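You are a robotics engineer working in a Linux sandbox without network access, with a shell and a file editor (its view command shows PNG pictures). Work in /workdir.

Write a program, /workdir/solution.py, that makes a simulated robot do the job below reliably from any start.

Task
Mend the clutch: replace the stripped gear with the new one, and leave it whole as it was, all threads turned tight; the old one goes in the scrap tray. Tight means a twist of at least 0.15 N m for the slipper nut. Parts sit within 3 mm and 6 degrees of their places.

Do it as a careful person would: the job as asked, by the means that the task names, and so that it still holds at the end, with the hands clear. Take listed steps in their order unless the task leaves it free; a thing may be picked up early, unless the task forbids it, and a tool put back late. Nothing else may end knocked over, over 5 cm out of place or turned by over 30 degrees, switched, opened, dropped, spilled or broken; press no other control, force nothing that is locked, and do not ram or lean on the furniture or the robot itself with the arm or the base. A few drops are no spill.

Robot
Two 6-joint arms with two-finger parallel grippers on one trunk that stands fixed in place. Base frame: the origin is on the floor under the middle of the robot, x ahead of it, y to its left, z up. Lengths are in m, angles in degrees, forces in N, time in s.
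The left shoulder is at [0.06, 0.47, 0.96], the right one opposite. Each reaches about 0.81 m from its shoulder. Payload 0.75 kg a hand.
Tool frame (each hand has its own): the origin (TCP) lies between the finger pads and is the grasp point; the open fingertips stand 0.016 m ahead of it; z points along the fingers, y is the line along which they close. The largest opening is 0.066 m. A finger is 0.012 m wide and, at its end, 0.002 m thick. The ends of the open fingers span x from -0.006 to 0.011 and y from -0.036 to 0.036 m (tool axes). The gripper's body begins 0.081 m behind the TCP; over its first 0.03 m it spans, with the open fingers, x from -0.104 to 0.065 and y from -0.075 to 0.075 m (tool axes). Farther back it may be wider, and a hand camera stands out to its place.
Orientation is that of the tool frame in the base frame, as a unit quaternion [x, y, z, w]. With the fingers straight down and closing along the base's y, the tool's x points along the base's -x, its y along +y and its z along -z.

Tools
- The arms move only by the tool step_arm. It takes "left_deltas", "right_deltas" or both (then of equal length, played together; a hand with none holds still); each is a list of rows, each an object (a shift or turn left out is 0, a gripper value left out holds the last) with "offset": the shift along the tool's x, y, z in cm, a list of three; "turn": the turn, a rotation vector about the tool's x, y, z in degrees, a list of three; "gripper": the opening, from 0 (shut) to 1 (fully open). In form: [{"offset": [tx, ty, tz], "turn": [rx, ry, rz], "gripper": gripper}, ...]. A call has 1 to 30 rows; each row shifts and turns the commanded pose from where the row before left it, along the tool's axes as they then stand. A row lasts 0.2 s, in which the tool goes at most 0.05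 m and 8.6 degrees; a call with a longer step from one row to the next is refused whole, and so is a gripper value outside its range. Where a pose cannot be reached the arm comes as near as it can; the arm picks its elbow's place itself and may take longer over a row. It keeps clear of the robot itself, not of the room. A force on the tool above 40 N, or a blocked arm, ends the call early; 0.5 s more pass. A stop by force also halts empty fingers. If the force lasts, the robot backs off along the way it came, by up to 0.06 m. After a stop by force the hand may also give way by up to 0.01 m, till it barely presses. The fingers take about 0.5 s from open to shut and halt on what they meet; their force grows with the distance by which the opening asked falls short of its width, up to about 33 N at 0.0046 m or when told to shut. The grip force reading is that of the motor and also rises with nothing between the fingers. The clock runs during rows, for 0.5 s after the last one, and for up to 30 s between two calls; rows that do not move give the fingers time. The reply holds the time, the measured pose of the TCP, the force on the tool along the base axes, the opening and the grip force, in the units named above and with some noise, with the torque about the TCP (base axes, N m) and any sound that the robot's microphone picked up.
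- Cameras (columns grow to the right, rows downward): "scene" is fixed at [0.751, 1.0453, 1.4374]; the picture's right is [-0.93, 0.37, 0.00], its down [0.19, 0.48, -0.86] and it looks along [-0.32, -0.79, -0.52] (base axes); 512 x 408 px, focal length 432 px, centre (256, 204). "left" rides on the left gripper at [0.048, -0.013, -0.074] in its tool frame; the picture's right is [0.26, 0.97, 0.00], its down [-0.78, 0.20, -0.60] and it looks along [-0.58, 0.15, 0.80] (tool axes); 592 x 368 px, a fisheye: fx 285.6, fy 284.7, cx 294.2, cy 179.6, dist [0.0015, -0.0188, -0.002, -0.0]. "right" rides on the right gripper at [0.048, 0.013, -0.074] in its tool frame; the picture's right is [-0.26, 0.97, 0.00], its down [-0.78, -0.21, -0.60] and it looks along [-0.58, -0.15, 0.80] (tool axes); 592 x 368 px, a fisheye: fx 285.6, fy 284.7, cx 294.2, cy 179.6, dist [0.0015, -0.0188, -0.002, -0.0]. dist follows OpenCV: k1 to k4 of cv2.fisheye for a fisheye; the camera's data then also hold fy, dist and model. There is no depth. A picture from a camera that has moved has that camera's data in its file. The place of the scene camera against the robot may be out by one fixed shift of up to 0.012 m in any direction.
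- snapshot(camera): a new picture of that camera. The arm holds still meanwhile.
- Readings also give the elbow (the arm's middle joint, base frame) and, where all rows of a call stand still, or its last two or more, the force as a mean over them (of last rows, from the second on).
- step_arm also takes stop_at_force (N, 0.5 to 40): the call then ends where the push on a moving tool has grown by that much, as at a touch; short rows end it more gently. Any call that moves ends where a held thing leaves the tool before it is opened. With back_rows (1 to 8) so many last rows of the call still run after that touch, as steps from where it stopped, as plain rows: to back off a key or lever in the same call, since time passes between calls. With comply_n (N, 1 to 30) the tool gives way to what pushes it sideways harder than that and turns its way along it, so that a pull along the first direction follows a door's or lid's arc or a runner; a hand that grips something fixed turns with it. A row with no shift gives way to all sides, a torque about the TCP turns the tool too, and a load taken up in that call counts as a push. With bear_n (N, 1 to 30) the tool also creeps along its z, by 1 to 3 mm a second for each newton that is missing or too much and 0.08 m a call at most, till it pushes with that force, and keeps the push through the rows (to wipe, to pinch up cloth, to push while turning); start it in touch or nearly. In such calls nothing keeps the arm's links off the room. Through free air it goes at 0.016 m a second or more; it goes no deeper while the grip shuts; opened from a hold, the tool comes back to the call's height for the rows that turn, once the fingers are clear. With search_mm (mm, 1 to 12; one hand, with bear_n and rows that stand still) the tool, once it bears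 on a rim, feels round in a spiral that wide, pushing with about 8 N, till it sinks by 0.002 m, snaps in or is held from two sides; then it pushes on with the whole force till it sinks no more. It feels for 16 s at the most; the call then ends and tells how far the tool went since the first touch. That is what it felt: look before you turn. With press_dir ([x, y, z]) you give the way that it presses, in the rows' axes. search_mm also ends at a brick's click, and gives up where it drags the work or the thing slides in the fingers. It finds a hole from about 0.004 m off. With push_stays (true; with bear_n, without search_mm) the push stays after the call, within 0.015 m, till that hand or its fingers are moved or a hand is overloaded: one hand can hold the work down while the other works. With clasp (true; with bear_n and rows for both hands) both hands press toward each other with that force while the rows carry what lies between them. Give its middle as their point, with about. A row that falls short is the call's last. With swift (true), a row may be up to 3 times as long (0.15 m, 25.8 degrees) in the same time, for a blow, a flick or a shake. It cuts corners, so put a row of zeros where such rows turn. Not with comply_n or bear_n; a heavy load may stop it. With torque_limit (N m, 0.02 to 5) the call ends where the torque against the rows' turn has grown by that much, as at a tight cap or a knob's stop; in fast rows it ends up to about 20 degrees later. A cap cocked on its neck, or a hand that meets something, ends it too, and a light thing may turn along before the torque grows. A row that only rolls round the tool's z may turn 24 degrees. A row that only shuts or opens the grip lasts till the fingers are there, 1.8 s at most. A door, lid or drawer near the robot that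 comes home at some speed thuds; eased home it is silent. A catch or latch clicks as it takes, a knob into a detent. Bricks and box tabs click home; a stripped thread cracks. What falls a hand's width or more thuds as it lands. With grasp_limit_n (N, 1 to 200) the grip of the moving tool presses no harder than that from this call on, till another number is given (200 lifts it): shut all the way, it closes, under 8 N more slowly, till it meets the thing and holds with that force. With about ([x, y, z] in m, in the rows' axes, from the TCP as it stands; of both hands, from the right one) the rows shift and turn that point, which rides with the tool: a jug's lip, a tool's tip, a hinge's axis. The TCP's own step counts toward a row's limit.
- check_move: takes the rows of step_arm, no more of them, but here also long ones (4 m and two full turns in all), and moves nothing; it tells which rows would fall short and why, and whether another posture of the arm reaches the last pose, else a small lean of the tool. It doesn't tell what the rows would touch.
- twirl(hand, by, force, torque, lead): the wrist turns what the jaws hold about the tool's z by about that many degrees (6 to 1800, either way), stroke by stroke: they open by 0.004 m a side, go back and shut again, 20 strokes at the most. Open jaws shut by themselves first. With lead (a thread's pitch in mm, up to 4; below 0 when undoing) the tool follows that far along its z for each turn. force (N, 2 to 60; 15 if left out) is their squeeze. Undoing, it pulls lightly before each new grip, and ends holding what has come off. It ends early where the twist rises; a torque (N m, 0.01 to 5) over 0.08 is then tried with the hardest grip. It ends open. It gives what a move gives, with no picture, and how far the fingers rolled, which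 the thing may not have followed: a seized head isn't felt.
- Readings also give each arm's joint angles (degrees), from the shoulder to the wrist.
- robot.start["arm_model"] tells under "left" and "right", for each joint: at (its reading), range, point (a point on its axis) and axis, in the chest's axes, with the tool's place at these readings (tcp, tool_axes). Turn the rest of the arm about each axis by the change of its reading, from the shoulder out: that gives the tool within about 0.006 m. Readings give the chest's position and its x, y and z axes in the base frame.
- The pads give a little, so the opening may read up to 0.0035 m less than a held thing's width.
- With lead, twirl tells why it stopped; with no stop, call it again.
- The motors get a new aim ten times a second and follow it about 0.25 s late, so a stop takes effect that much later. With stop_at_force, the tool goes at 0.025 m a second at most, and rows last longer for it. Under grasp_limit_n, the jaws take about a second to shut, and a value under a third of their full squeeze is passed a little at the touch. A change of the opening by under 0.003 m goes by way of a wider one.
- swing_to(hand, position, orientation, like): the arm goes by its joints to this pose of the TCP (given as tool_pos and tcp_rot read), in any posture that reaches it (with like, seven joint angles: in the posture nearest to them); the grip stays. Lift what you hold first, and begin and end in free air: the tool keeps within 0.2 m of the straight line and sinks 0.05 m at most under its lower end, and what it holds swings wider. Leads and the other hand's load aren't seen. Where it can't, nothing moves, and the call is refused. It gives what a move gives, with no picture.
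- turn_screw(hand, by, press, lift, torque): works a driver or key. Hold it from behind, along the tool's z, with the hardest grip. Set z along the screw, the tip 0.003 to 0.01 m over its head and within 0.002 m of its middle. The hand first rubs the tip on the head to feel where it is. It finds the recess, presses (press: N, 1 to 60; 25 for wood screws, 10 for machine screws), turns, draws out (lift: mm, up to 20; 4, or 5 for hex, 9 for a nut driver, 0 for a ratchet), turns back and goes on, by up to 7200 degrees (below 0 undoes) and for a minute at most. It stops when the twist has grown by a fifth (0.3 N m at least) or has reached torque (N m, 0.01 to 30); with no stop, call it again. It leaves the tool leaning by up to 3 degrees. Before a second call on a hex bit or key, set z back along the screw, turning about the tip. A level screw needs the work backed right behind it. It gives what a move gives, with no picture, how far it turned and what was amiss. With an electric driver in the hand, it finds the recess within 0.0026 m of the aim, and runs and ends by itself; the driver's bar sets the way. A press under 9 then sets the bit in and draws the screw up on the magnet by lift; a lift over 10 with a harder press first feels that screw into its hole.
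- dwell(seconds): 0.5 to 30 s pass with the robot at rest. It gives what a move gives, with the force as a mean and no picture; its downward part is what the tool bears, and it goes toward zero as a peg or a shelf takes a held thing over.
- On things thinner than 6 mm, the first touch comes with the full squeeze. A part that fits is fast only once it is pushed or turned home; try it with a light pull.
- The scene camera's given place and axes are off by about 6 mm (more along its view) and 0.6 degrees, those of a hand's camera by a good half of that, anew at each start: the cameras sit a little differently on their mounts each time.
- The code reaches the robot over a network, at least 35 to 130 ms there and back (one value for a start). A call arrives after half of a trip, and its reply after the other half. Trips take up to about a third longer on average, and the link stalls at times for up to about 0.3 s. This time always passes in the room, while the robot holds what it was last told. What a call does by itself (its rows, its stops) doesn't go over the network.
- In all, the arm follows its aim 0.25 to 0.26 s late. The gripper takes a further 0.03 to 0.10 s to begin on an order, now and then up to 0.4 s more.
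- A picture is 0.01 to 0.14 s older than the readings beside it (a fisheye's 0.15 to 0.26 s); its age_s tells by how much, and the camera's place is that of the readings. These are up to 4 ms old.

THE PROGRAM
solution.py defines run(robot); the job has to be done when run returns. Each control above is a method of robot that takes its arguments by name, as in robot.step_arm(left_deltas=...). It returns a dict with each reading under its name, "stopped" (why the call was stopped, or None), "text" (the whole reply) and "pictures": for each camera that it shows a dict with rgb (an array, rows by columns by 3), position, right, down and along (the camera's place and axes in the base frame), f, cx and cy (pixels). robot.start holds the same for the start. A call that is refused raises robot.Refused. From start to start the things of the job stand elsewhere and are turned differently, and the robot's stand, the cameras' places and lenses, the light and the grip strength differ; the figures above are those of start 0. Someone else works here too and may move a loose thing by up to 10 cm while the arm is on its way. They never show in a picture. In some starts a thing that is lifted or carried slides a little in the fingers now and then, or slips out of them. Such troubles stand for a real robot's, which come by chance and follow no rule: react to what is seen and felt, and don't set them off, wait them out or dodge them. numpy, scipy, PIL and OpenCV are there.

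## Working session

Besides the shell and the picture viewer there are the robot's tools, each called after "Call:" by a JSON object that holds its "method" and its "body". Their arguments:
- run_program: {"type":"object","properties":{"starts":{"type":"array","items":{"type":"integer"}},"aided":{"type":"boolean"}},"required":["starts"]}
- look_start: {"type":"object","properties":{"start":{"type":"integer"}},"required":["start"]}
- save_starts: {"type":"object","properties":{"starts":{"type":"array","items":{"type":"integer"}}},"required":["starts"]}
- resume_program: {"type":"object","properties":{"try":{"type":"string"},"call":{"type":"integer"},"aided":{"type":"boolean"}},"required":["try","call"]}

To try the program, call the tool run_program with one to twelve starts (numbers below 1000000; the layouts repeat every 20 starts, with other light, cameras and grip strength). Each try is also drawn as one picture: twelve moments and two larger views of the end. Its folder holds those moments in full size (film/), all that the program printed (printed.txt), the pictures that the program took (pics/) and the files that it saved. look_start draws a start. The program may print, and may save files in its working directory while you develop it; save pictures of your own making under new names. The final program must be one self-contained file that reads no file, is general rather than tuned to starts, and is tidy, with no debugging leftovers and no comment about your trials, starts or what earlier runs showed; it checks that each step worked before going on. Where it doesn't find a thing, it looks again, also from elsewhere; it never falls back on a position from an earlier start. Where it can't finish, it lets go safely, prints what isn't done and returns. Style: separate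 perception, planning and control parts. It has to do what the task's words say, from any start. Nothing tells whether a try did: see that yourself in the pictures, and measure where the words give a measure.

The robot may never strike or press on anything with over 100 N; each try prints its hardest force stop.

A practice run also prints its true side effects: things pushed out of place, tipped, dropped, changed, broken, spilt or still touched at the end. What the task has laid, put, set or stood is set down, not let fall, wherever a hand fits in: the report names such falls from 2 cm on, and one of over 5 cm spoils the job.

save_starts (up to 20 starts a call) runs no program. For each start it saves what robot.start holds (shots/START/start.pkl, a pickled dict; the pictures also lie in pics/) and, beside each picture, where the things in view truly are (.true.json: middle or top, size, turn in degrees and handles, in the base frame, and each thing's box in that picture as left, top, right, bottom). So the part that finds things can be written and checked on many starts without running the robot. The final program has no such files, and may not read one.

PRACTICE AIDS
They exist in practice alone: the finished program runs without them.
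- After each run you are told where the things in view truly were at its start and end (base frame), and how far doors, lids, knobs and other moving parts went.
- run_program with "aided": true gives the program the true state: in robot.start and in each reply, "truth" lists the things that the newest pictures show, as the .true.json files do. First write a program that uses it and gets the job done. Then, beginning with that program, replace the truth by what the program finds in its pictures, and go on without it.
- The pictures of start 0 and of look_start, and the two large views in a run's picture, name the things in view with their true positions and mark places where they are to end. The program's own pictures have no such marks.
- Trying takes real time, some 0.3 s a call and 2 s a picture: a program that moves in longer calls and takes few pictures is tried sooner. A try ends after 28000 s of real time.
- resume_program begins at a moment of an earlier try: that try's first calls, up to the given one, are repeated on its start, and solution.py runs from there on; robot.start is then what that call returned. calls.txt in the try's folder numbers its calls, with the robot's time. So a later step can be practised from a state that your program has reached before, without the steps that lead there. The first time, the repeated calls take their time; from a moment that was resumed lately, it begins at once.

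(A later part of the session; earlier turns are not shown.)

```bash
cd /workdir; ls; wc -l src/*; cat src/f_task.py
```

```text
build.sh
dev
pics
runs
shots
solution.py
src
start0
trace.txt
  213 src/a_geometry.py
   80 src/b_model.py
  457 src/c_perception.py
  284 src/d_planning.py
  185 src/e_control.py
  456 src/f_task.py
   88 src/z_dev.py
 1763 total


# ======================================================================
# The job
# ======================================================================

STROKE = 316.0          # the turn of the wrist between two grips on the nut
THREAD_PITCH = 1.0
THREAD_LENGTH = 5.8     # how far the nut rises till it is free
TIGHT = 0.25            # N m beyond the wrist's own friction; the job asks for 0.15
TRIES = 4
LOOKOUTS = ((360, 59, 30), (420, 66, 30), (280, 40, 20), (440, 45, 30))     # reach, swing, yaw
CALIBRATION_VIEWS = (   # distance, spin, lean, slant
    (220, 0, 10, 0), (200, -50, 0, 12), (190, -110, 0, 0), (200, 0, -12, 0),
    (200, 60, 0, -12), (190, 130, 0, 0), (230, 90, 15, 0), (230, -80, 15, 0), (190, 30, 0, 0))


def resting_height(part):
    """Where a part's underside comes to rest when it is merely slid on the shaft."""
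    return part.seat + THREAD_LENGTH * (part == NUT)


class Mechanic:
    """Takes the clutch apart and rebuilds it, checking each step by sight or touch."""

    def __init__(self, robot):
        self.arms = {side: Arm(robot, side) for side in ("left", "right")}
        self.arm = self.worker = self.arms["left"]
        self.lookouts = cycle(LOOKOUTS)
        self.bench = None
        self.strays = set()     # parts that went missing, and may lie any way up
        self.hold = None        # how the held part was taken
        self.in_hand = None     # its pose in the tool frame

    # ---------------------------------------------------------- getting one's bearings

    def spot_gearbox(self):
        """Look over the bench with either hand till the gearbox shows."""
        for reach, swing, yaw in islice(self.lookouts, len(LOOKOUTS)):
            for arm in self.arms.values():
                shoulder = -arm.linkage.outward(np.zeros(2))
                inward = -np.sign(shoulder[1])
                self.take_turn(arm)
                arm.travel(shift(*shoulder, LOOKOUT_HEIGHT) @ turn(z=inward * swing) @ shift(x=reach)
                           @ downward(inward * (yaw - swing)), WIDEST)
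                gearbox = find_gearbox(arm.view(), [OLD_GEAR, *CLAMPING_PARTS], UNCALIBRATED_SPREAD)
                if gearbox is not None:
                    return gearbox
        raise Mishap("the gearbox is nowhere to be seen")

    def take_turn(self, arm):
        """Send the other arm to rest, so that this one has the bench to itself."""
        for other in self.arms.values():
            if other is not arm:
                other.rest()
        self.arm = arm

    def calibrate(self, arm, gearbox, stack):
        """View the gearbox from several sides, and correct the arm so that it stands at the given pose."""
        boxes, fingers, target = [], [], carry(gearbox, (10, 0, 45))
        for count, (distance, *angles) in enumerate(CALIBRATION_VIEWS):
            arm.travel(viewpoint(arm.linkage, target, distance, *angles), WIDEST)
            view = arm.view()
            fingers += [fit for fit in [fit_fingers(view)] if fit.support > 0.8]
            found = find_gearbox(view, stack, UNCALIBRATED_SPREAD, like=gearbox)
            if found is not None:
                fit = fit_gearbox(view, found, 3 * np.array(UNCALIBRATED_SPREAD), stack, reaches=(3,))
                if fit.support > SURE:
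                    boxes.append(fit)
                    target = carry(fit.pose, (10, 0, 45))
            if len(boxes) >= 6 and fingers or count > 0 and not boxes:
                break
        while len(boxes) >= 3 and fingers:
            offsets, mount, seen, disagreement = calibrate(arm.linkage, boxes, fingers)
            if disagreement.max() < 10:
                gearbox = levelled(seen) if arm is self.worker else gearbox
                arm.linkage.correct(offsets, mount, gearbox @ inverse(seen))
                for fit in boxes:
                    fit.view.place()
                return gearbox, [fit.view for fit in boxes]
            boxes.pop(disagreement.argmax())
        raise Mishap(f"the {arm.side} camera's views of the gearbox do not agree")

    def survey(self):
        for arm in self.arms.values():
            arm.rise(LOOKOUT_HEIGHT)
        gearbox = self.spot_gearbox()
        self.worker, helper = sorted(self.arms.values(), key=lambda arm: length(arm.linkage.outward(gearbox[:, 3])))
        self.take_turn(self.worker)
        gearbox, views = self.calibrate(self.worker, gearbox, [OLD_GEAR, *CLAMPING_PARTS])
        bench = self.bench = Bench(gearbox, self.worker.linkage, helper.linkage)
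        for view in views:
            self.take_stock(view)
        self.search(lambda view: bench.tray is not None, bench.shaft(), "the scrap tray", least=3)
        self.locate(NEW_GEAR, bench.loose.get(NEW_GEAR, gearbox)[:3, 3])

    def use(self, linkage):
        """Give the work to an arm, calibrating it first if need be."""
        arm = self.arms[linkage.side]
        self.take_turn(arm)
        if not linkage.calibrated:
            self.calibrate(arm, self.bench.gearbox, self.bench.stack)
        return arm

    # ---------------------------------------------------------- keeping track

    def look(self):
        """Take a view; a held part is measured in it, and then left out of it."""
        view, part = self.arm.view(), self.arm.held
        if part:
            fit = fit_held(view, part, self.in_hand)
            view.held = fit
            view.hide(carry(fit.pose, part.rims(2.0)))
        return view

    def take_stock(self, view):
        """Bring the places of the tray and of the loose parts up to date."""
        bench = self.bench
        tray = find_tray(view)
        if tray is not None and bench.behind_edge(tray[:3, 3]):
            bench.tray = tray
        for part in (OLD_GEAR, NEW_GEAR, *CLAMPING_PARTS):
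            if part in bench.loose:
                self.sight(view, part, bench.loose[part], 12)
            elif part not in bench.stack and part != self.arm.held:
                self.sight(view, part, view.eye, 280)
        bench.map_wood(view)

    def sight(self, view, part, near, radius):
        """Look for a loose part within a radius of a pose; True if it is seen."""
        bench = self.bench
        for stance in find_part(view, part, near[:2, 3], radius, bench.floor, bench.blinds(), part in self.strays):
            if bench.is_vacant(part, stance[:3, 3]):
                bench.loose[part] = stance
                return True
        return False

    def search(self, found, around, name, least=1):
        """Look at a place, then all round it, till a view shows what is sought."""
        arm = self.arm
        outward = bearing(arm.linkage.outward(around))
        ring = [(0, 0), (150, -30), (130, 110), (150, 40), (250, -30), (120, -110), (120, 180), (250, 10)]
        for count, (radius, angle) in enumerate(ring, 1):
            target = carry(shift(*around[:2]) @ turn(z=outward + angle), (radius, 0, 0))
            arm.travel(self.bench.lookout(arm.linkage, target, np.clip(angle, -50, 50)), None if arm.held else WIDEST)
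            view = self.look()
            self.take_stock(view)
            if count >= least and found(view):
                return
        self.bench.mistaken.clear()
        raise Mishap(f"{name} is nowhere to be seen")

    def confirm(self, part):
        """Look at a loose part from where the hand is; True if it is about where it was."""
        bench = self.bench
        if not self.sight(self.look(), part, bench.loose[part], 25):
            bench.mistaken.append((part, bench.loose.pop(part)[:3, 3]))
        return part in bench.loose

    def locate(self, part, around):
        """Search for a loose part, and believe a find only when it shows from above as well."""
        def found(_):
            if part not in bench.loose:
                return False
            first = bench.loose[part][:3, 3]
            self.arm.travel(bench.lookout(self.arm.linkage, first, 25))
            return self.confirm(part) and length(bench.loose[part][:3, 3] - first) < 10

        bench = self.bench
        self.search(found, around, f"the {part.name}")

    def recover(self, part):
        """Find a part that has left its place or the hand: on the shaft, or round about the hand."""
        bench, around = self.bench, self.arm.tool[:3, 3]
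        if length((around - bench.shaft())[:2]) < 30 and self.is_on_shaft(self.over_shaft(WIDEST), part):
            bench.stack.append(part)
        else:
            self.strays.add(part)
            self.locate(part, around)

    def track_gearbox(self, view):
        """Measure the gearbox anew; True if it still stands about where it stood."""
        bench = self.bench
        stack = [part for part in bench.stack if part != NUT]
        hiding = part_discs(NUT, shift(z=NUT.seat + 3), 3.0) if NUT in bench.stack else ()
        fit = fit_gearbox(view, levelled(bench.gearbox), TRACKING_SPREAD, stack, hiding)
        if fit.support > SURE:
            bench.gearbox = fit.pose
        return fit.support > SURE

    def refind_gearbox(self):
        def found(view):
            gearbox = find_gearbox(view, bench.stack, STANDING_SPREAD, like=bench.gearbox)
            if gearbox is not None:
                bench.gearbox = gearbox
            return gearbox is not None

        bench = self.bench
        self.search(found, bench.shaft(), "the gearbox")

    def over_shaft(self, opening=None):
        """Bring the working hand over the shaft, measure the gearbox and return the view."""
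        arm = self.use(self.worker.linkage)
        for back, height in ((10, 16), (25, 25), (0, 40)):
            arm.travel(self.bench.above_shaft(height) @ shift(x=back), opening)
            view = self.look()
            if self.track_gearbox(view):
                return view
            self.refind_gearbox()
        raise Mishap("the gearbox cannot be measured from above")

    def is_on_shaft(self, view, part):
        return fit_on_shaft(view, part, self.bench.shaft(resting_height(part))).support > SURE

    def nut_height(self, view):
        """How far above its seat the nut is seen."""
        seat = self.bench.shaft(NUT.seat)
        fits = [fit_on_shaft(view, NUT, seat + (0, 0, rise), 1.5) for rise in (0, 3, 6)]
        fit = max(fits, key=lambda fit: fit.support)
        if fit.support < SURE:
            raise Mishap("the nut is not seen on the shaft")
        return fit.pose[2, 3] - seat[2]

    # ---------------------------------------------------------- taking and putting

    def seize(self, part, hold, tool, pose):
        """Close on a part that has a pose, and note how it lies in the hand."""
        arm = self.arm
        arm.settle(tool, 0.6, min(0.3 * part.discs[0][2], 1.2))
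        arm.grip(part)
        self.hold, self.in_hand = hold, inverse(arm.tool) @ pose
        self.in_hand[1, 3] = 0

    def take_from_shaft(self, part, goal):
        bench = self.bench
        if not self.is_on_shaft(self.over_shaft(jaw_opening(part)), part):
            raise Mishap(f"the {part.name} is not seen on the shaft")
        arm, hold, place = self.arm, bench.next_leg(part, goal).hold, bench.shaft(resting_height(part))
        tool = bench.grasp(part, place, hold) if hold.lean else grasp_pose(part, place, bench.shaft_yaw())
        clear = shift(z=SHAFT_TOP + 12 - place[2]) @ tool
        arm.move(clear)
        arm.move(shift(z=part.discs[0][2]) @ tool, 8.0)
        self.seize(part, hold, tool, shift(*place) @ turn(z=heading(tool) + 180))
        if not arm.lift(clear):
            arm.feel(tool, beyond=0.0)
            raise Mishap(f"the {part.name} does not slide off the shaft")
        bench.stack.remove(part)

    def take_from_bench(self, part, goal):
        """Pick up a loose part, with a last look from close by."""
        bench = self.bench
        for _ in range(TRIES):
            hold, planned, _ = bench.pick(part, goal)
            arm = self.use(hold.linkage)
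            arm.travel(shift(z=HOVER) @ planned, jaw_opening(part))
            if not self.confirm(part):
                self.locate(part, planned[:3, 3])
                continue
            again, tool, pose = bench.pick(part, goal)
            if again.linkage is arm.linkage and length((tool - planned)[:3, 3]) < 8:
                break
        else:
            raise Mishap(f"the {part.name} is not found in one place twice")
        if length(arm.error(tool)[3:]) > 5:
            arm.travel(shift(z=HOVER) @ tool)
        arm.move(shift(z=carry(pose, part.rims())[:, 2].max() - bench.loose[part][2, 3] + 2) @ tool, 8.0)
        arm.settle(shift(z=4) @ tool, 1.0)
        level = arm.feel(shift(z=-part.grip_height) @ tool)
        if abs(level) > 5:
            raise Mishap(f"the fingers touched {level:.0f} mm from the height of the bench")
        self.seize(part, again, shift(z=level) @ tool, shift(z=level) @ pose)
        del bench.loose[part]
        arm.glide(shift(z=HOVER) @ tool, 8.0)

    def set_down(self, part, goal):
        """Set the held part down on the bench or in the tray, after a look at the spot."""
        arm, bench = self.arm, self.bench
        for _ in range(TRIES):
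            tray, spot = bench.tray, bench.next_leg(part, goal, self.hold).place
            for_tray, tool = bench.in_tray(spot), bench.grasp(part, spot, self.hold)
            bench.tried.append(spot)
            arm.travel(arm.linkage.drawn_in(shift(z=TRAVEL_HEIGHT - tool[2, 3]) @ tool))
            view = self.look()
            self.take_stock(view)
            for other in [] if for_tray else list(bench.loose):
                self.sight(view, other, shift(*spot), other.radius + part.radius + 12)
            if for_tray and bench.tray is tray:
                self.search(lambda view, before=tray: bench.tray is not before, spot, "the scrap tray")
            moved = for_tray * (bench.tray[:2, 3] - spot[:2])
            if length(moved) < 8 if for_tray else bench.leeway(part, spot) > 0:
                break
        else:
            raise Mishap(f"no spot stays free for the {part.name}")
        spot = spot + (*moved, 0)
        tool = shift(*(spot - part.stance(tool @ self.in_hand)[:3, 3])) @ tool
        arm.travel(shift(z=HOVER) @ tool)
        arm.move(shift(z=8) @ tool, 6.0)
        arm.settle(shift(z=6) @ tool, 1.0)
        level = arm.feel(tool, beyond=14.0, aside=1.2)
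        if abs(level) > 10:
            raise Mishap(f"the {part.name} touched down {level:.0f} mm from the height expected")
        arm.open(min(jaw_opening(part), part.width + 9))
        bench.loose[part] = shift(*spot)
        bench.mistaken, bench.tried = [], []
        arm.move(shift(z=HOVER) @ tool, 8.0, pause=2)
        if self.hold.lean == RIGHTING_LEAN:
            arm.travel(bench.lookout(arm.linkage, spot), WIDEST)
        if not self.confirm(part):
            raise Mishap(f"the {part.name} is not seen where it was set down")
        if not is_toppled(bench.loose[part]):
            self.strays.discard(part)

    def put_on_shaft(self, part):
        """Slide the held part down the shaft till it rests on its seat."""
        arm, bench = self.arm, self.bench
        for _ in range(2):
            view = self.over_shaft()
            if view.held.support < 0.55 or tilt(view.held.pose) > 5:
                raise Mishap(f"the {part.name} does not lie in the fingers as it was taken")
            tip = shift(*bench.shaft(SHAFT_TOP)) @ turn(z=heading(view.held.pose)) @ inverse(view.held.pose) @ view.tool
            arm.move(shift(z=5) @ tip, 6.0)
            arm.settle(shift(z=3) @ tip, 0.6)
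            entered = arm.feel(shift(z=-4) @ tip, beyond=2.0, step=1.0, aside=0.6) < 2
            if entered and arm.feel(shift(z=resting_height(part) - SHAFT_TOP) @ tip) < 3:
                break
            arm.lift(shift(z=14) @ tip)
        else:
            raise Mishap(f"the {part.name} stops above its seat")
        arm.open(jaw_opening(part))
        arm.move(shift(z=10) @ tip, 8.0)
        if not self.is_on_shaft(self.over_shaft(), part):
            raise Mishap(f"the {part.name} is not seen on its seat")
        bench.stack.append(part)

    def bring(self, part, goal, all_the_way=True):
        """Take a part to its goal, or to where one hold can finish the way, by way of the bench if need be."""
        bench = self.bench
        if part not in bench.stack and part not in bench.loose:
            self.recover(part)
        for _ in range(2 * TRIES):
            if bench.has(part, goal) or not all_the_way and bench.next_leg(part, goal).place is None:
                return
            if part in bench.stack:
                self.take_from_shaft(part, goal)
            else:
                self.take_from_bench(part, goal)
            if goal == SHAFT and self.hold == bench.upright_hold:
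                self.put_on_shaft(part)
            else:
                self.set_down(part, goal)
        raise Mishap(f"the {part.name} does not get {goal}")

    # ---------------------------------------------------------- the nut

    def wind_up(self, sense):
        """Turn the open hand back for a stroke (sense 1 tightens); returns the nut's height over its seat."""
        arm = self.arm
        arm.open(jaw_opening(NUT))
        spin = wrapped(heading(arm.tool) + 180 - bearing(arm.linkage.outward(self.bench.shaft())))
        arm.roll(spin - sense * STROKE / 2)
        arm.wait(1)
        view = self.look()
        if not self.track_gearbox(view):
            raise Mishap("the gearbox is not seen where it stood")
        return self.nut_height(view)

    def grip_nut(self, height, force):
        """Grip the nut with the wrist's axis on the shaft's."""
        arm = self.arm
        place = self.bench.shaft(NUT.seat + np.clip(height, 0, THREAD_LENGTH) + 1.5 + FINGERTIP[2])
        tool = shift(*place) @ downward(heading(arm.tool) + 180)
        if arm.tool[2, 3] > tool[2, 3] + NUT.height:
            arm.move(shift(z=NUT.height + 2) @ tool, 8.0)
        arm.settle(tool)
        arm.grip(NUT, force)

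    def unscrew(self):
        self.over_shaft(jaw_opening(NUT))
        seen_free = 0
        for _ in range(16):
            height = self.wind_up(-1)
            seen_free += height > THREAD_LENGTH - 0.7
            if seen_free == 2:
                return
            self.grip_nut(height, FIRM if height < 1.5 else GENTLE)
            self.arm.roll(-STROKE, -THREAD_PITCH)
        raise Mishap("the nut does not rise off its thread")

    def turn_home(self, idle):
        """Make a stroke in small steps, at most till the nut is tight; returns the twist with which it resists."""
        arm, twists, left = self.arm, [0.0, 0.0], STROKE
        while left > 0 and np.mean(twists[-3:]) < TIGHT:
            step = min(12 if twists[-1] < 0.06 else 3, left)
            arm.roll(step, step / 360 * THREAD_PITCH)
            left -= step
            twists.append(arm.torque - idle)
        return np.mean(twists[-3:])

    def tighten(self):
        self.over_shaft(jaw_opening(NUT))
        arm = self.arm
        idle = arm.idle_torque()
        for _ in range(16):
            height = self.wind_up(1)
            self.grip_nut(height, FIRM if height < 2 else GENTLE)
            if height >= 2:
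                arm.roll(STROKE, 2 * THREAD_PITCH)
            elif (resistance := self.turn_home(idle)) >= TIGHT:
                arm.open(jaw_opening(NUT))
                print(f"The nut is tight: it resists with {resistance:.2f} N m.")
                return
        raise Mishap("the nut does not come tight on its seat")

    # ---------------------------------------------------------- the whole

    def empty_hand(self):
        """Let go of what a failed step has left in the hand, without dropping it."""
        arm, part = self.arm, self.arm.held
        if part:
            arm.wait()
            if part in self.bench.stack or arm.has_lost():
                arm.open(jaw_opening(part))
            else:
                self.set_down(part, BENCH)

    def steps(self):
        yield "find the gearbox, the new gear and the scrap tray", self.survey
        yield "lay the new gear ready", partial(self.bring, NEW_GEAR, SHAFT, all_the_way=False)
        yield "unscrew the slipper nut", self.unscrew
        moves = [(part, BENCH) for part in reversed(CLAMPING_PARTS)]
        moves += [(OLD_GEAR, TRAY)] + [(part, SHAFT) for part in (NEW_GEAR, *CLAMPING_PARTS)]
        for part, goal in moves:
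            yield f"put the {part.name} {goal}", partial(self.bring, part, goal)
        yield "tighten the slipper nut", self.tighten

    def attempt(self, step):
        """Carry out a step, anew after each mishap; True if it worked."""
        for _ in range(2 * TRIES):
            try:
                self.empty_hand()
                step()
                return True
            except Mishap as mishap:
                print(f"Setback: {mishap}.")
        return False

    def mend(self):
        steps = list(self.steps())
        while steps and self.attempt(steps[0][1]):
            steps.pop(0)
        self.attempt(self.arm.rest)
        print(f"Not done: {'; '.join(name for name, _ in steps)}." if steps else "The clutch is mended.")


def run(robot):
    Mechanic(robot).mend()
```

```bash
cd /workdir; cat src/e_control.py; cat build.sh; cat dev/tr.sh; cat dev/ed.py
```

```text
# ======================================================================
# Control
# ======================================================================

GENTLE, FIRM = 25, 200  # limits of the grip force; FIRM is all that the hand has
TOUCH, PRESS = 7, 18    # upward forces: one that friction seldom feigns, and one that it never does


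class Arm:
    """Moves one soft-jointed arm to true poses in the bench frame."""

    def __init__(self, robot, side):
        self.robot, self.side = robot, side
        self.linkage = Linkage(robot.start, side)
        self.bias = np.zeros(6)                                 # how far each joint rests off its aim
        self.slack = np.array([0.3, 0.6, 0.5, 0.25, 0.2, 0.3])  # how far friction makes it trail
        self.held = None
        self.note(robot.start)
        self.command = self.linkage.chain(self.joints)[0]

    @property
    def tool(self):
        return self.linkage.tool(self.joints)

    def note(self, reply):
        self.joints = self.linkage.read(reply)
        self.opening = 1000 * reply[self.side + "_opening"]
        self.push = reply[self.side + "_ft_force"][2]
        self.torque = reply[self.side + "_wrist_torque"][2]

    def error(self, goal):
        """The shift and turn that the fingertips lack of a tool pose."""
        return self.linkage.gap(goal @ shift(*FINGERTIP), self.tool @ shift(*FINGERTIP))

    def has_lost(self):
        """Whether the fingers no longer stand at the width of the part that they took."""
        return self.held is not None and abs(self.opening - self.held.width) > 3

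    def play(self, steps, opening=None, **options):
        """Send tool-frame steps as rows; returns why the robot stopped, if it did."""
        rows = [{"offset": (step[:3] / 10).tolist(), "turn": step[3:].tolist()} for step in steps]
        if opening is not None:
            rows[0]["gripper"] = float(opening / WIDEST)
        stopped = None
        for first in range(0, len(rows), 30):
            try:
                reply = self.robot.step_arm(**{self.side + "_deltas": rows[first:first + 30]}, **options)
            except self.robot.Refused as refusal:
                raise Mishap(f"a move was refused: {refusal}") from refusal
            self.note(reply)
            stopped = reply["stopped"]
            if stopped:
                self.command = self.linkage.chain(self.joints)[0]
                break
            for step in steps[first:first + 30]:
                self.command = self.command @ twist(step)
        return stopped

    def glide(self, goal, pace=35.0, pause=0, extra=0.0, opening=None):
        """Go straight to a pose, aiming each joint beyond it by its friction."""
        target = self.linkage.joints_for(goal, self.joints)
        travel = target - self.joints
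        first = self.joints + self.bias
        last = target + self.bias + extra + np.clip(2 * travel, -self.slack, self.slack)
        start, end = self.command[:3, 3], self.linkage.chain(last)[0][:3, 3]
        askew = untwist(inverse(self.linkage.chain(first)[0]) @ self.command)[3:]
        count = int(length(end - start) / pace) + 1
        for _ in range(4):
            poses = [shift(*(start + share * (end - start)))
                     @ attitude(self.linkage.chain(first + share * (last - first))[0]) @ turn(*((1 - share) * askew))
                     for share in np.linspace(0, 1, count + 1)]
            steps = [untwist(inverse(a) @ b) for a, b in zip(poses, poses[1:])]
            turning = max(length(step[3:]) for step in steps)
            if turning < 8:
                break
            count = int(count * turning / 8) + 1
        stopped = self.play(steps + [np.zeros(6)] * pause, opening)
        if self.has_lost():
            raise Mishap(f"the {self.held.name} has left the fingers")
        if stopped:
            raise Mishap(f"the {self.side} arm stopped: {stopped}")
        return travel, target - self.joints

    def move(self, goal, pace=35.0, pause=0, opening=None):
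        """Glide through free air, and learn the joints' friction from where they stop."""
        travel, short = self.glide(goal, pace, pause, opening=opening)
        lesson = 0.2 * np.clip(short, -1, 1) * (np.abs(travel) > 1)
        self.bias = self.bias + lesson
        self.slack = np.clip(self.slack + 0.5 * lesson * np.sign(travel), 0.1, 1.2)

    def settle(self, goal, across=0.4, along=2.0):
        """Nudge the tool till it stands at a pose, within so much across and along the vertical."""
        extra = np.zeros(6)
        for attempt in range(20):
            gap = self.error(goal)
            if max(length(gap[:2]) / across, abs(gap[2]) / along, length(gap[3:]) / 2) < 1 + attempt / 12:
                return
            if self.push > PRESS:
                self.glide(shift(z=5) @ self.tool, 5.0)
                break
            extra = 0.9 * extra + 0.3 * self.glide(goal, 5.0, extra=extra)[1]
        raise Mishap(f"the {self.side} hand stays {length(gap[:3]):.1f} mm off its goal")

    def rise(self, height):
        """Go straight up to a tool height, and draw in where the arm is too short for that."""
        for level, pace in ((min(height, self.tool[2, 3] + HOVER), 10.0), (height, 35.0)):
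            if level > self.tool[2, 3] + 3:
                self.move(self.linkage.drawn_in(shift(z=level - self.tool[2, 3]) @ self.tool), pace)

    def travel(self, goal, opening=None):
        """Go to a pose; unless it is near at hand, rise first, cross over and come down on it."""
        gap = self.linkage.gap(goal, self.tool)
        if length(gap[:2]) > 15 or length(gap[3:]) > 20:
            height = max(TRAVEL_HEIGHT, goal[2, 3] - 25, self.tool[2, 3] - 25)
            self.rise(height)
            if goal[2, 3] < height - 3:
                self.move(self.linkage.drawn_in(shift(z=height - goal[2, 3]) @ goal), opening=opening)
        self.move(goal, 25.0, pause=2, opening=opening)

    def rest(self):
        pose = resting_pose(self.linkage)
        if length(self.tool[:3, 3] - pose[:3, 3]) > 50:
            self.travel(pose)

    def feel(self, goal, beyond=10.0, step=2.5, aside=np.inf):
        """Go down to a pose, and beyond, till something resists; returns how far short of it.

        The hand waits for its trailing joints whenever it strays more than `aside` from the line.
        """
        short, extra = self.tool[2, 3] - goal[2, 3], np.zeros(6)
        for aim in np.arange(short - step, -beyond - step, -step):
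            for _ in range(6):
                trail = self.glide(shift(z=aim) @ goal, 3.0, extra=extra)[1]
                if length(self.error(goal)[:2]) < aside or self.push > TOUCH:
                    break
                extra = 0.7 * extra + 0.2 * np.clip(trail, -0.5, 0.5)
            before, short = short, self.tool[2, 3] - goal[2, 3]
            lagging = short - aim > (4 if self.push > TOUCH else 8)
            if lagging and before - short < 0.3 * step or self.push > PRESS and short - aim > 2:
                self.glide(shift(z=short) @ goal, 5.0)
                break
        return short

    def lift(self, goal):
        """Go up to a pose in short steps; False if something holds the hand back."""
        for aim in np.arange(self.tool[2, 3] + 5, goal[2, 3] + 5, 5):
            before = self.tool[2, 3]
            self.glide(shift(z=aim - goal[2, 3]) @ goal, 3.0)
            if aim - self.tool[2, 3] > 12 and self.tool[2, 3] - before < 1.5:
                return False
        return True

    def roll(self, angle, sink=0.0):
        """Roll about the tool's z, clockwise as seen from above."""
        count = int(abs(angle) / 22) + 1
        self.play([np.array([0, 0, sink, 0, 0, angle]) / count] * count)

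    def idle_torque(self):
        """What the wrist's torque reads while the empty hand rolls clockwise."""
        readings = []
        for _ in range(8):
            self.roll(6)
            readings.append(self.torque)
        return np.median(readings)

    def wait(self, rows=3, opening=None, **options):
        self.play([np.zeros(6)] * rows, opening, **options)

    def open(self, opening):
        self.held = None
        self.wait(3, opening)

    def grip(self, part, force=GENTLE):
        self.wait(4, 0.0, grasp_limit_n=force)
        if abs(self.opening - part.width) > 2.5:
            found = self.opening
            self.open(max(jaw_opening(part), min(found + 8, WIDEST)))
            raise Mishap(f"the fingers closed to {found:.0f} mm, which is not the {part.name}'s width")
        self.held = part

    def view(self):
        picture = self.robot.snapshot(camera=self.side)["pictures"][self.side]
        return View(picture, self.linkage, self.joints, self.opening)
#!/bin/sh
# build.sh [dev [extra files]] : concatenates src/ into solution.py
cd /workdir
if [ "$1" = dev ]; then shift; cat src/[a-y]*.py src/z_dev.py "$@" > solution.py; else cat src/[a-y]*.py > solution.py; fi
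python -c "import ast;ast.parse(open('solution.py').read())"
#!/bin/sh
# tr.sh run from to
awk -v a=$2 -v b=$3 '$1>=a && $1<=b' /workdir/runs/$1/trace.txt | sed -E 's/^ *([0-9]+) +[0-9.]+ /\1 /; s/ +/ /g; s/ -> None//; s/\[ /[/g' | grep -Ev "${4:-XXXX}" | cut -c1-150
def sub(f,a,b,cnt=1):
    f='/workdir/src/'+[x for x in __import__('os').listdir('/workdir/src') if x[0]==f][0]
    s=open(f).read();assert a in s,(f,a[:60]);open(f,'w').write(s.replace(a,b,cnt))
def fn(f,name,new):
    """replace the def called name (with its body) by new text"""
    import ast
    f='/workdir/src/'+[x for x in __import__('os').listdir('/workdir/src') if x[0]==f][0]
    s=open(f).read();n=[n for n in ast.walk(ast.parse(s)) if isinstance(n,ast.FunctionDef) and n.name==name];assert len(n)==1,(name,len(n));n=n[0]
    L=s.split('\n');a=min([n.lineno]+[d.lineno for d in n.decorator_list])
    if new: L[a-1:n.end_lineno]=new.strip('\n').split('\n')
    else: L[a-1:n.end_lineno+(1 if n.col_offset else 2)]=[]
    open(f,'w').write('\n'.join(L))
```

```bash
cd /workdir; ls runs | tail -14; ls runs/025*206* | head; cat runs/025*206*/printed.txt; wc -l runs/025*206*/calls.txt; sed -n '1,3p' runs/025*206*/calls.txt | cut -c1-250; ls runs/025*206*/pics | wc -l
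```

```text
024_start132
024_start146
025_start200
025_start201
025_start202
025_start203
025_start204
025_start205
025_start206
025_start207
025_start208
025_start209
025_start210
025_start211
calls.txt
film
film.png
pics
printed.txt
solution.py
Setback: the slipper nut has left the fingers.
Setback: the slipper nut has left the fingers.
Setback: the slipper nut has left the fingers.
Setback: the slipper nut has left the fingers.
Setback: the slipper nut has left the fingers.
Setback: the slipper nut has left the fingers.
Setback: the slipper nut has left the fingers.
Setback: the slipper nut has left the fingers.
Not done: put the slipper nut on the bench; put the spring retainer on the bench; put the spring on the bench; put the pressure plate on the bench; put the stripped gear in the scrap tray; put the new gear on the shaft; put the pressure plate on the shaft; put the spring on the shaft; put the spring retainer on the shaft; put the slipper nut on the shaft; tighten the slipper nut.
212 runs/025_start206/calls.txt
1 1.4 s step_arm
2 3.6 s step_arm
3 5.4 s step_arm
62
```

```bash
cd /workdir; cat src/z_dev.py; cat src/b_model.py
```

```text
# ---- development wrapper: traces calls and saves the views
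import pickle as _pk, time as _time, traceback as _tb
np.set_printoptions(precision=2, suppress=True, linewidth=200)
_S = dict(n=0, t=0, truth=[], views=[], calls=[], depth=0, where=[])
_T = open('trace.txt', 'w')
_print = print
def _log(*a): _print('%4d %6.1f' % (_S['n'], _S['t']), ' ' * _S['depth'], *a, file=_T, flush=True)
def print(*a): _log('PRINT', *a); _print(_S['n'], *a)
def _f(x):
    if isinstance(x, Part): return x.name
    if isinstance(x, Hold): return '%s/%d' % (x.linkage.side, x.lean)
    if isinstance(x, Fit): return 'Fit(%s %.2f)' % (untwist(x.pose), x.support)
    if isinstance(x, View): return 'v%d' % x.index
    if isinstance(x, (Arm, Linkage)): return x.side
    if isinstance(x, np.ndarray): return str(x[:3, 3] if x.shape == (4, 4) else x)
    if isinstance(x, (float, np.floating)): return '%.2f' % x
    if isinstance(x, (tuple, list)): return '(' + ','.join(map(_f, x[:4])) + ')'
    return str(x) if isinstance(x, (str, int, bool, np.bool_, type(None))) else ''
def _wrap(owner, name, enter=False, more=None):
    fn = owner[name] if isinstance(owner, dict) else owner.__dict__.get(name)
    if fn is None or isinstance(fn, staticmethod): return
    def w(*a, **k):
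        n = _S['n']
        if enter: _log('>', name, *map(_f, a))
        _S['depth'] += 1; _S['where'].append(name)
        try: r = fn(*a, **k)
        finally: _S['depth'] -= 1; _S['where'].pop()
        if not enter or more: _log(name, *map(_f, a[:4]), '->', _f(r), '[%d]' % (_S['n'] - n), more(*a) if more else '')
        return r
    if isinstance(owner, dict): owner[name] = w
    else: setattr(owner, name, w)
for _n in 'survey calibrate search refind_gearbox take_from_shaft take_from_bench set_down put_on_shaft bring unscrew tighten locate recover inspect'.split(): _wrap(Mechanic, _n, True)
_wrap(Mechanic, 'nut_height'); _wrap(Arm, 'idle_torque'); _wrap(Mechanic, 'is_on_shaft')
_wrap(Mechanic, 'track_gearbox', more=lambda m, v: '%s %s' % (untwist(m.bench.gearbox), m.bench.shaft(113)))
_held = fit_held
def fit_held(v, p, ih):
    f = _held(v, p, ih); _log('held v%d' % v.index, untwist(inverse(v.tool @ ih) @ f.pose)[:5], '%.2f o=%.1f' % (f.support, v.opening)); return f
_wrap(Mechanic, 'seize', more=lambda m, *a: '%s o=%.1f' % (untwist(m.in_hand @ turn(y=180)), m.arm.opening))
_wrap(Mechanic, 'take_stock', more=lambda m, *a: 'tray %s ' % _f(m.bench.tray) + ' '.join('%s(%d,%d%s)' % (p.colour[:3], q[0, 3], q[1, 3], ' t%d' % tilt(q) if tilt(q) > 5 else '') for p, q in m.bench.loose.items()))
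_wrap(Mechanic, 'confirm', more=lambda m, p, *a: _f(m.bench.loose.get(p)) + (' t%d a%d' % (tilt(m.bench.loose[p]), bearing(m.bench.loose[p][:, 2])) if p in m.bench.loose and tilt(m.bench.loose[p]) > 5 else ''))
_wrap(Arm, 'settle', more=lambda a, g, *r: a.linkage.gap(a.tool, g))
_wrap(Arm, 'feel', more=lambda a, g, *r: a.linkage.gap(a.tool, g))
_wrap(Arm, 'roll', more=lambda a, *r: 'T=%.2f o=%.1f q6=%.1f %s' % (a.torque, a.opening, a.joints[5], _f(a.tool)))
_cal = calibrate
def calibrate(K, b, f):
    r = _cal(K, b, f); _log('cal', r[0], untwist(inverse(K.given_mount) @ r[1])[:3], untwist(r[2]), r[3], len(f)); return r
_view = Arm.view
def _v(a):
    v = _view(a); v.index = len(_S['views']); K = a.linkage; m = _S['m']; b = m.bench
    pic = dict(_S['pic']); pic['rgb'] = cv2.imencode('.png', pic['rgb'])[1]
    _S['views'].append(dict(pic=pic, side=a.side, joints=v.joints, opening=v.opening, cal=(K.offsets, K.mount, K.base), truth=_S['truth'], n=_S['n'], where='/'.join(_S['where']),
        held=a.held and a.held.name, in_hand=m.in_hand, gearbox=b and b.gearbox, tray=b and b.tray, stack=b and [p.name for p in b.stack], loose=b and {p.name: q for p, q in b.loose.items()}))
    for t in [t for t in _S['truth'] or [] if t.get('tilt') is not None]:
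        key = (tuple(t.get('centre', t.get('top', ()))), t.get('tilt')); old = _S.setdefault('seen', {}).get(t['name'])
        if old and (np.abs(np.subtract(old[0], key[0])).max() > 0.0015 or abs((old[1] or 0) - (key[1] or 0)) > 1):
            _log('   TRUTH v%d' % v.index, t['name'], np.array(key[0]) * 1000 - (0, 0, 850), 'tilt', key[1]); old = None
        if not old: _S['seen'][t['name']] = key
    return v
Arm.view = _v
_glide = Arm.glide
def _g(a, goal, *r, **k):
    q0 = a.joints
    try: return _glide(a, goal, *r, **k)
    finally: _S['calls'].append(dict(n=_S['n'], side=a.side, where='/'.join(_S['where']), goal=goal, tool=a.tool, q0=q0, q=a.joints, cmd=a.command, bias=a.bias, slack=a.slack, F=_S['last'][a.side + '_ft_force'], o=a.opening))
Arm.glide = _g
class _Robot:
    def __init__(s, r): s.r = r; s.start = r.start; s.Refused = r.Refused
    def __getattr__(s, name):
        def call(**k):
            r = getattr(s.r, name)(**k); _S['n'] += 1; _S['t'] = r.get('time_s', _S['t'])
            if name == 'snapshot': _S['pic'] = r['pictures'][k['camera']]; _S['truth'] = r.get('truth')
            else: _S['last'] = r
            snd = {k: v for k, v in r.items() if 'sound' in k or 'heard' in k}
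            if r.get('stopped') or snd: _log('STOP', r.get('stopped'), snd)
            return r
        return call
def run(robot):
    t0 = _time.time(); _S['last'] = robot.start
    try:
        m = _S['m'] = Mechanic(_Robot(robot))
        globals().get('_experiment', Mechanic.mend)(m)
    except Exception:
        _log(_tb.format_exc()); _print(_tb.format_exc()[-600:])
    finally:
        _log('END real %.0f cpu %.0f views %d' % (_time.time() - t0, _time.process_time(), len(_S['views'])))
        _pk.dump(dict(start=dict(robot.start), views=_S['views'], calls=_S['calls'], cal={s: (a.linkage.offsets, a.linkage.mount, a.linkage.base) for s, a in _S['m'].arms.items()}), open('log.pkl', 'wb'))


# ======================================================================
# What the things look like
# ======================================================================

USUAL_BENCH_HEIGHT = 850.0      # where the search begins; the true height is measured


@dataclass(frozen=True)
class Part:
    """A round part of the clutch; its frame lies in the middle of its underside."""
    name: str
    colour: str
    discs: tuple        # (radius, bottom, top) of each cylinder, from below
    bore: float         # radius
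    seat: float         # height of the underside when the clutch is whole
    teeth: float = 0.0  # how far teeth or knurls stand out of the mean radius
    topples: tuple = (90,)  # tilts at which it may come to rest after a fall

    @property
    def radius(self):
        return self.discs[0][0]

    @property
    def height(self):
        return self.discs[-1][2]

    @property
    def width(self):
        return 2 * self.radius

    @property
    def grip_height(self):
        """Parts are held low, so that the shaft's tip steers them without tilting them."""
        return 0.3 * (self.discs[0][2] - 1.5)

    def rims(self, margin=0.0):
        return np.vstack([circle(radius + margin, z) for radius, *ends in self.discs for z in ends])

    def stance(self, pose):
        """The same attitude, but with the origin on the ground that the part would rest on, below its middle."""
        middle = carry(pose, (0, 0, self.discs[0][2] / 2))
        return shift(*middle[:2], carry(pose, self.rims())[:, 2].min()) @ attitude(pose)

    def pose(self, stance):
        return shift(*(stance - self.stance(stance))[:3, 3]) @ stance


OLD_GEAR = Part("stripped gear", "tan", ((26.3, 0, 8),), 3.2, 61.0, 0.9, (17,))
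NEW_GEAR = Part("new gear", "white", ((26.3, 0, 8),), 3.2, 61.0, 0.9, (17,))
PLATE = Part("pressure plate", "blue", ((17.6, 0, 3), (8.0, 3, 12)), 3.3, 69.0, 0.0, (25, 137, 180))
SPRING = Part("spring", "red", ((7.0, 0, 14),), 4.5, 81.0)
RETAINER = Part("spring retainer", "black", ((8.6, 0, 8),), 4.0, 95.0)
NUT = Part("slipper nut", "brass", ((12.3, 0, 10),), 3.2, 103.0, 0.5)
CLAMPING_PARTS = (PLATE, SPRING, RETAINER, NUT)

TRAY_HALF, TRAY_RIM, TRAY_FLOOR = 50.0, 20.0, 4.0
TRAY_CORNERS = carry(turn(z=45), circle(TRAY_HALF * np.sqrt(2), TRAY_RIM, 4))

# Gearbox frame: origin on the bench under the shaft, x toward the pinion.
SHAFT_TOP, SHAFT_RADIUS = 113.0, 3.0
BASE_CORNERS = np.array([(-42, -62, 12), (62, -62, 12), (62, 62, 12), (-42, 62, 12)], float)
SCREWS = np.array([(-30, -50, 15.3), (50, -50, 15.3), (50, 50, 15.3), (-30, 50, 15.3),
                   (-14, 36, 49.3), (0, 36, 49.3), (35, -12.5, 52.2), (35, 12.5, 52.2)])
MOTOR_PLATE = (circle(17, 50) + (35, 0, 0))[np.arange(-7, 8)]
HOUSING = np.vstack([line((-24, 28, z), (10, 28, z), 6) for z in (30, 46)])
GEARBOX_DISCS = np.array([      # x, y, z and radius of level discs that fill its bulk
    (0, 0, 47, 22), (18, 0, 49, 22), (32, 0, 49, 23), (35, 0, 30, 16), (35, 0, 69, 10),
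    (35, 0, 61, 10), (-6, 22, 46, 24), (-6, 22, 28, 24), (0, 0, 28, 20), (0, 0, 61, 18)], float)

# Tool frame, with y counted outward from a finger's inner face.
WIDEST = 66.0
FINGERTIP = np.array([3.0, 0.0, 16.0])
FINGER_OUTLINE = np.array([(13.15, 13.3, -10), (7.95, 2.25, 15.8), (7.95, 0, 15.8),
                           (-1.75, 0, 16), (-14.65, 3.5, -20)])
FINGER_ROOT = np.array([(19, 27, -40), (24, 38, -62), (-27, 7, -55), (-34, 30, -75), (0, 30, -75)], float)
HAND_BODY = np.vstack([line((x, -half, z), (x, half, z), half // 8 + 1) for x, half, z in (
    (68, 30, -74), (50, 30, -70), (35, 75, -81), (0, 75, -81), (-35, 75, -81), (-75, 30, -100), (-115, 30, -100))])
WRIST = circle(50, -210, 8)
```

```bash
cd /workdir; cp -r src /tmp/src_v6; cp solution.py /tmp/solution_025.py; ./build.sh dev; wc -l solution.py
```

```text
1763 solution.py
```

Call:
{"method": "run_program", "body": {"starts": [206], "aided": true}}

```text
start 206: the program ran to its end; ended at 932 s after 811 calls; force stops 0; side effects: none; picture: runs/026_start206/film.png
truly, at the start (base frame, m): new gear middle [0.333, 0.019, 0.854], turned 29.0 degrees; pressure plate middle [0.318, 0.16, 0.925], turned -90.0 degrees; slipper nut middle [0.318, 0.16, 0.958], turned -90.0 degrees; stripped gear middle [0.318, 0.16, 0.915], turned -90.0 degrees; scrap tray top [0.409, -0.101, 0.854], turned -75.0 degrees; gearbox middle [0.328, 0.16, 0.906], turned -90.0 degrees; steering wheel middle [0.516, 0.306, 1.002], turned to 0.0 degrees (shut 0.0, open 35.0); steering trim knob middle [0.557, 0.318, 1.043], turned to -0.0 degrees (shut -90.0, open 90.0); transmitter power switch middle [0.557, 0.367, 1.042], slid to 0.0 (shut 0.0, open 0.008); yellow-ringed spare front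 wheel middle [0.51, 0.2, 0.867], turned -90.0 degrees; radio transmitter middle [0.56, 0.332, 0.966], turned -90.0 degrees; truing lever middle [0.576, 0.053, 1.005], turned to -0.0 degrees (shut 0.0, open 28.0); truer switch middle [0.544, 0.104, 0.89], slid to 0.0 (shut 0.0, open 0.012); truer arbor middle [0.583, 0.03, 0.92], turned to -0.0 degrees (shut 0.0, open 360.0); clutch leaflet middle [0.343, 0.561, 0.983], turned -95.0 degrees; scrap tray middle [0.409, -0.101, 0.86], turned -75.0 degrees
truly, at the end (base frame, m): new gear middle [0.318, 0.161, 0.915], turned 79.0 degrees; pressure plate middle [0.318, 0.161, 0.925], turned -92.0 degrees; slipper spring middle [0.317, 0.161, 0.938], turned -79.0 degrees; slipper nut middle [0.318, 0.161, 0.958], turned -56.0 degrees; stripped gear middle [0.408, -0.099, 0.858], turned -117.0 degrees; scrap tray top [0.407, -0.1, 0.854], turned -75.0 degrees; steering wheel middle [0.516, 0.306, 1.002], turned to 0.0 degrees (shut 0.0, open 35.0); steering trim knob middle [0.557, 0.318, 1.043], turned to -0.0 degrees (shut -90.0, open 90.0); clutch leaflet middle [0.343, 0.561, 0.983], turned -95.0 degrees; gearbox middle [0.328, 0.161, 0.906], turned -90.0 degrees; radio transmitter middle [0.56, 0.332, 0.966], turned -90.0 degrees; yellow-ringed spare front wheel middle [0.51, 0.2, 0.867], turned -90.0 degrees; scrap tray middle [0.407, -0.1, 0.86], turned -75.0 degrees
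truly, parts that move: steering wheel turns from 0 (shut) to 35 (open) degrees: 0 at the start, 0 to 0 on the way, 0 at the end; steering trim knob turns from -90 (shut) to 90 (open) degrees: -0 at the start, -0 to -0 on the way, -0 at the end; transmitter power switch slides from 0 (shut) to 8 (open) mm: 0 at the start, 0 to 0 on the way, 0 at the end; truing lever turns from 0 (shut) to 28 (open) degrees: -0 at the start, -0 to -0 on the way, -0 at the end; truer switch slides from 0 (shut) to 12 (open) mm: 0 at the start, 0 to 0 on the way, 0 at the end; truer arbor turns from 0 (shut) to 360 (open) degrees: -0 at the start, -0 to -0 on the way, -0 at the end; throttle trigger turns from 0 (shut) to 24 (open) degrees: -0 at the start, -0 to -0 on the way, -0 at the end
126 Setback: the slipper nut has left the fingers.
808 The nut is tight: it resists with 0.26 N m.
811 The clutch is mended.
```

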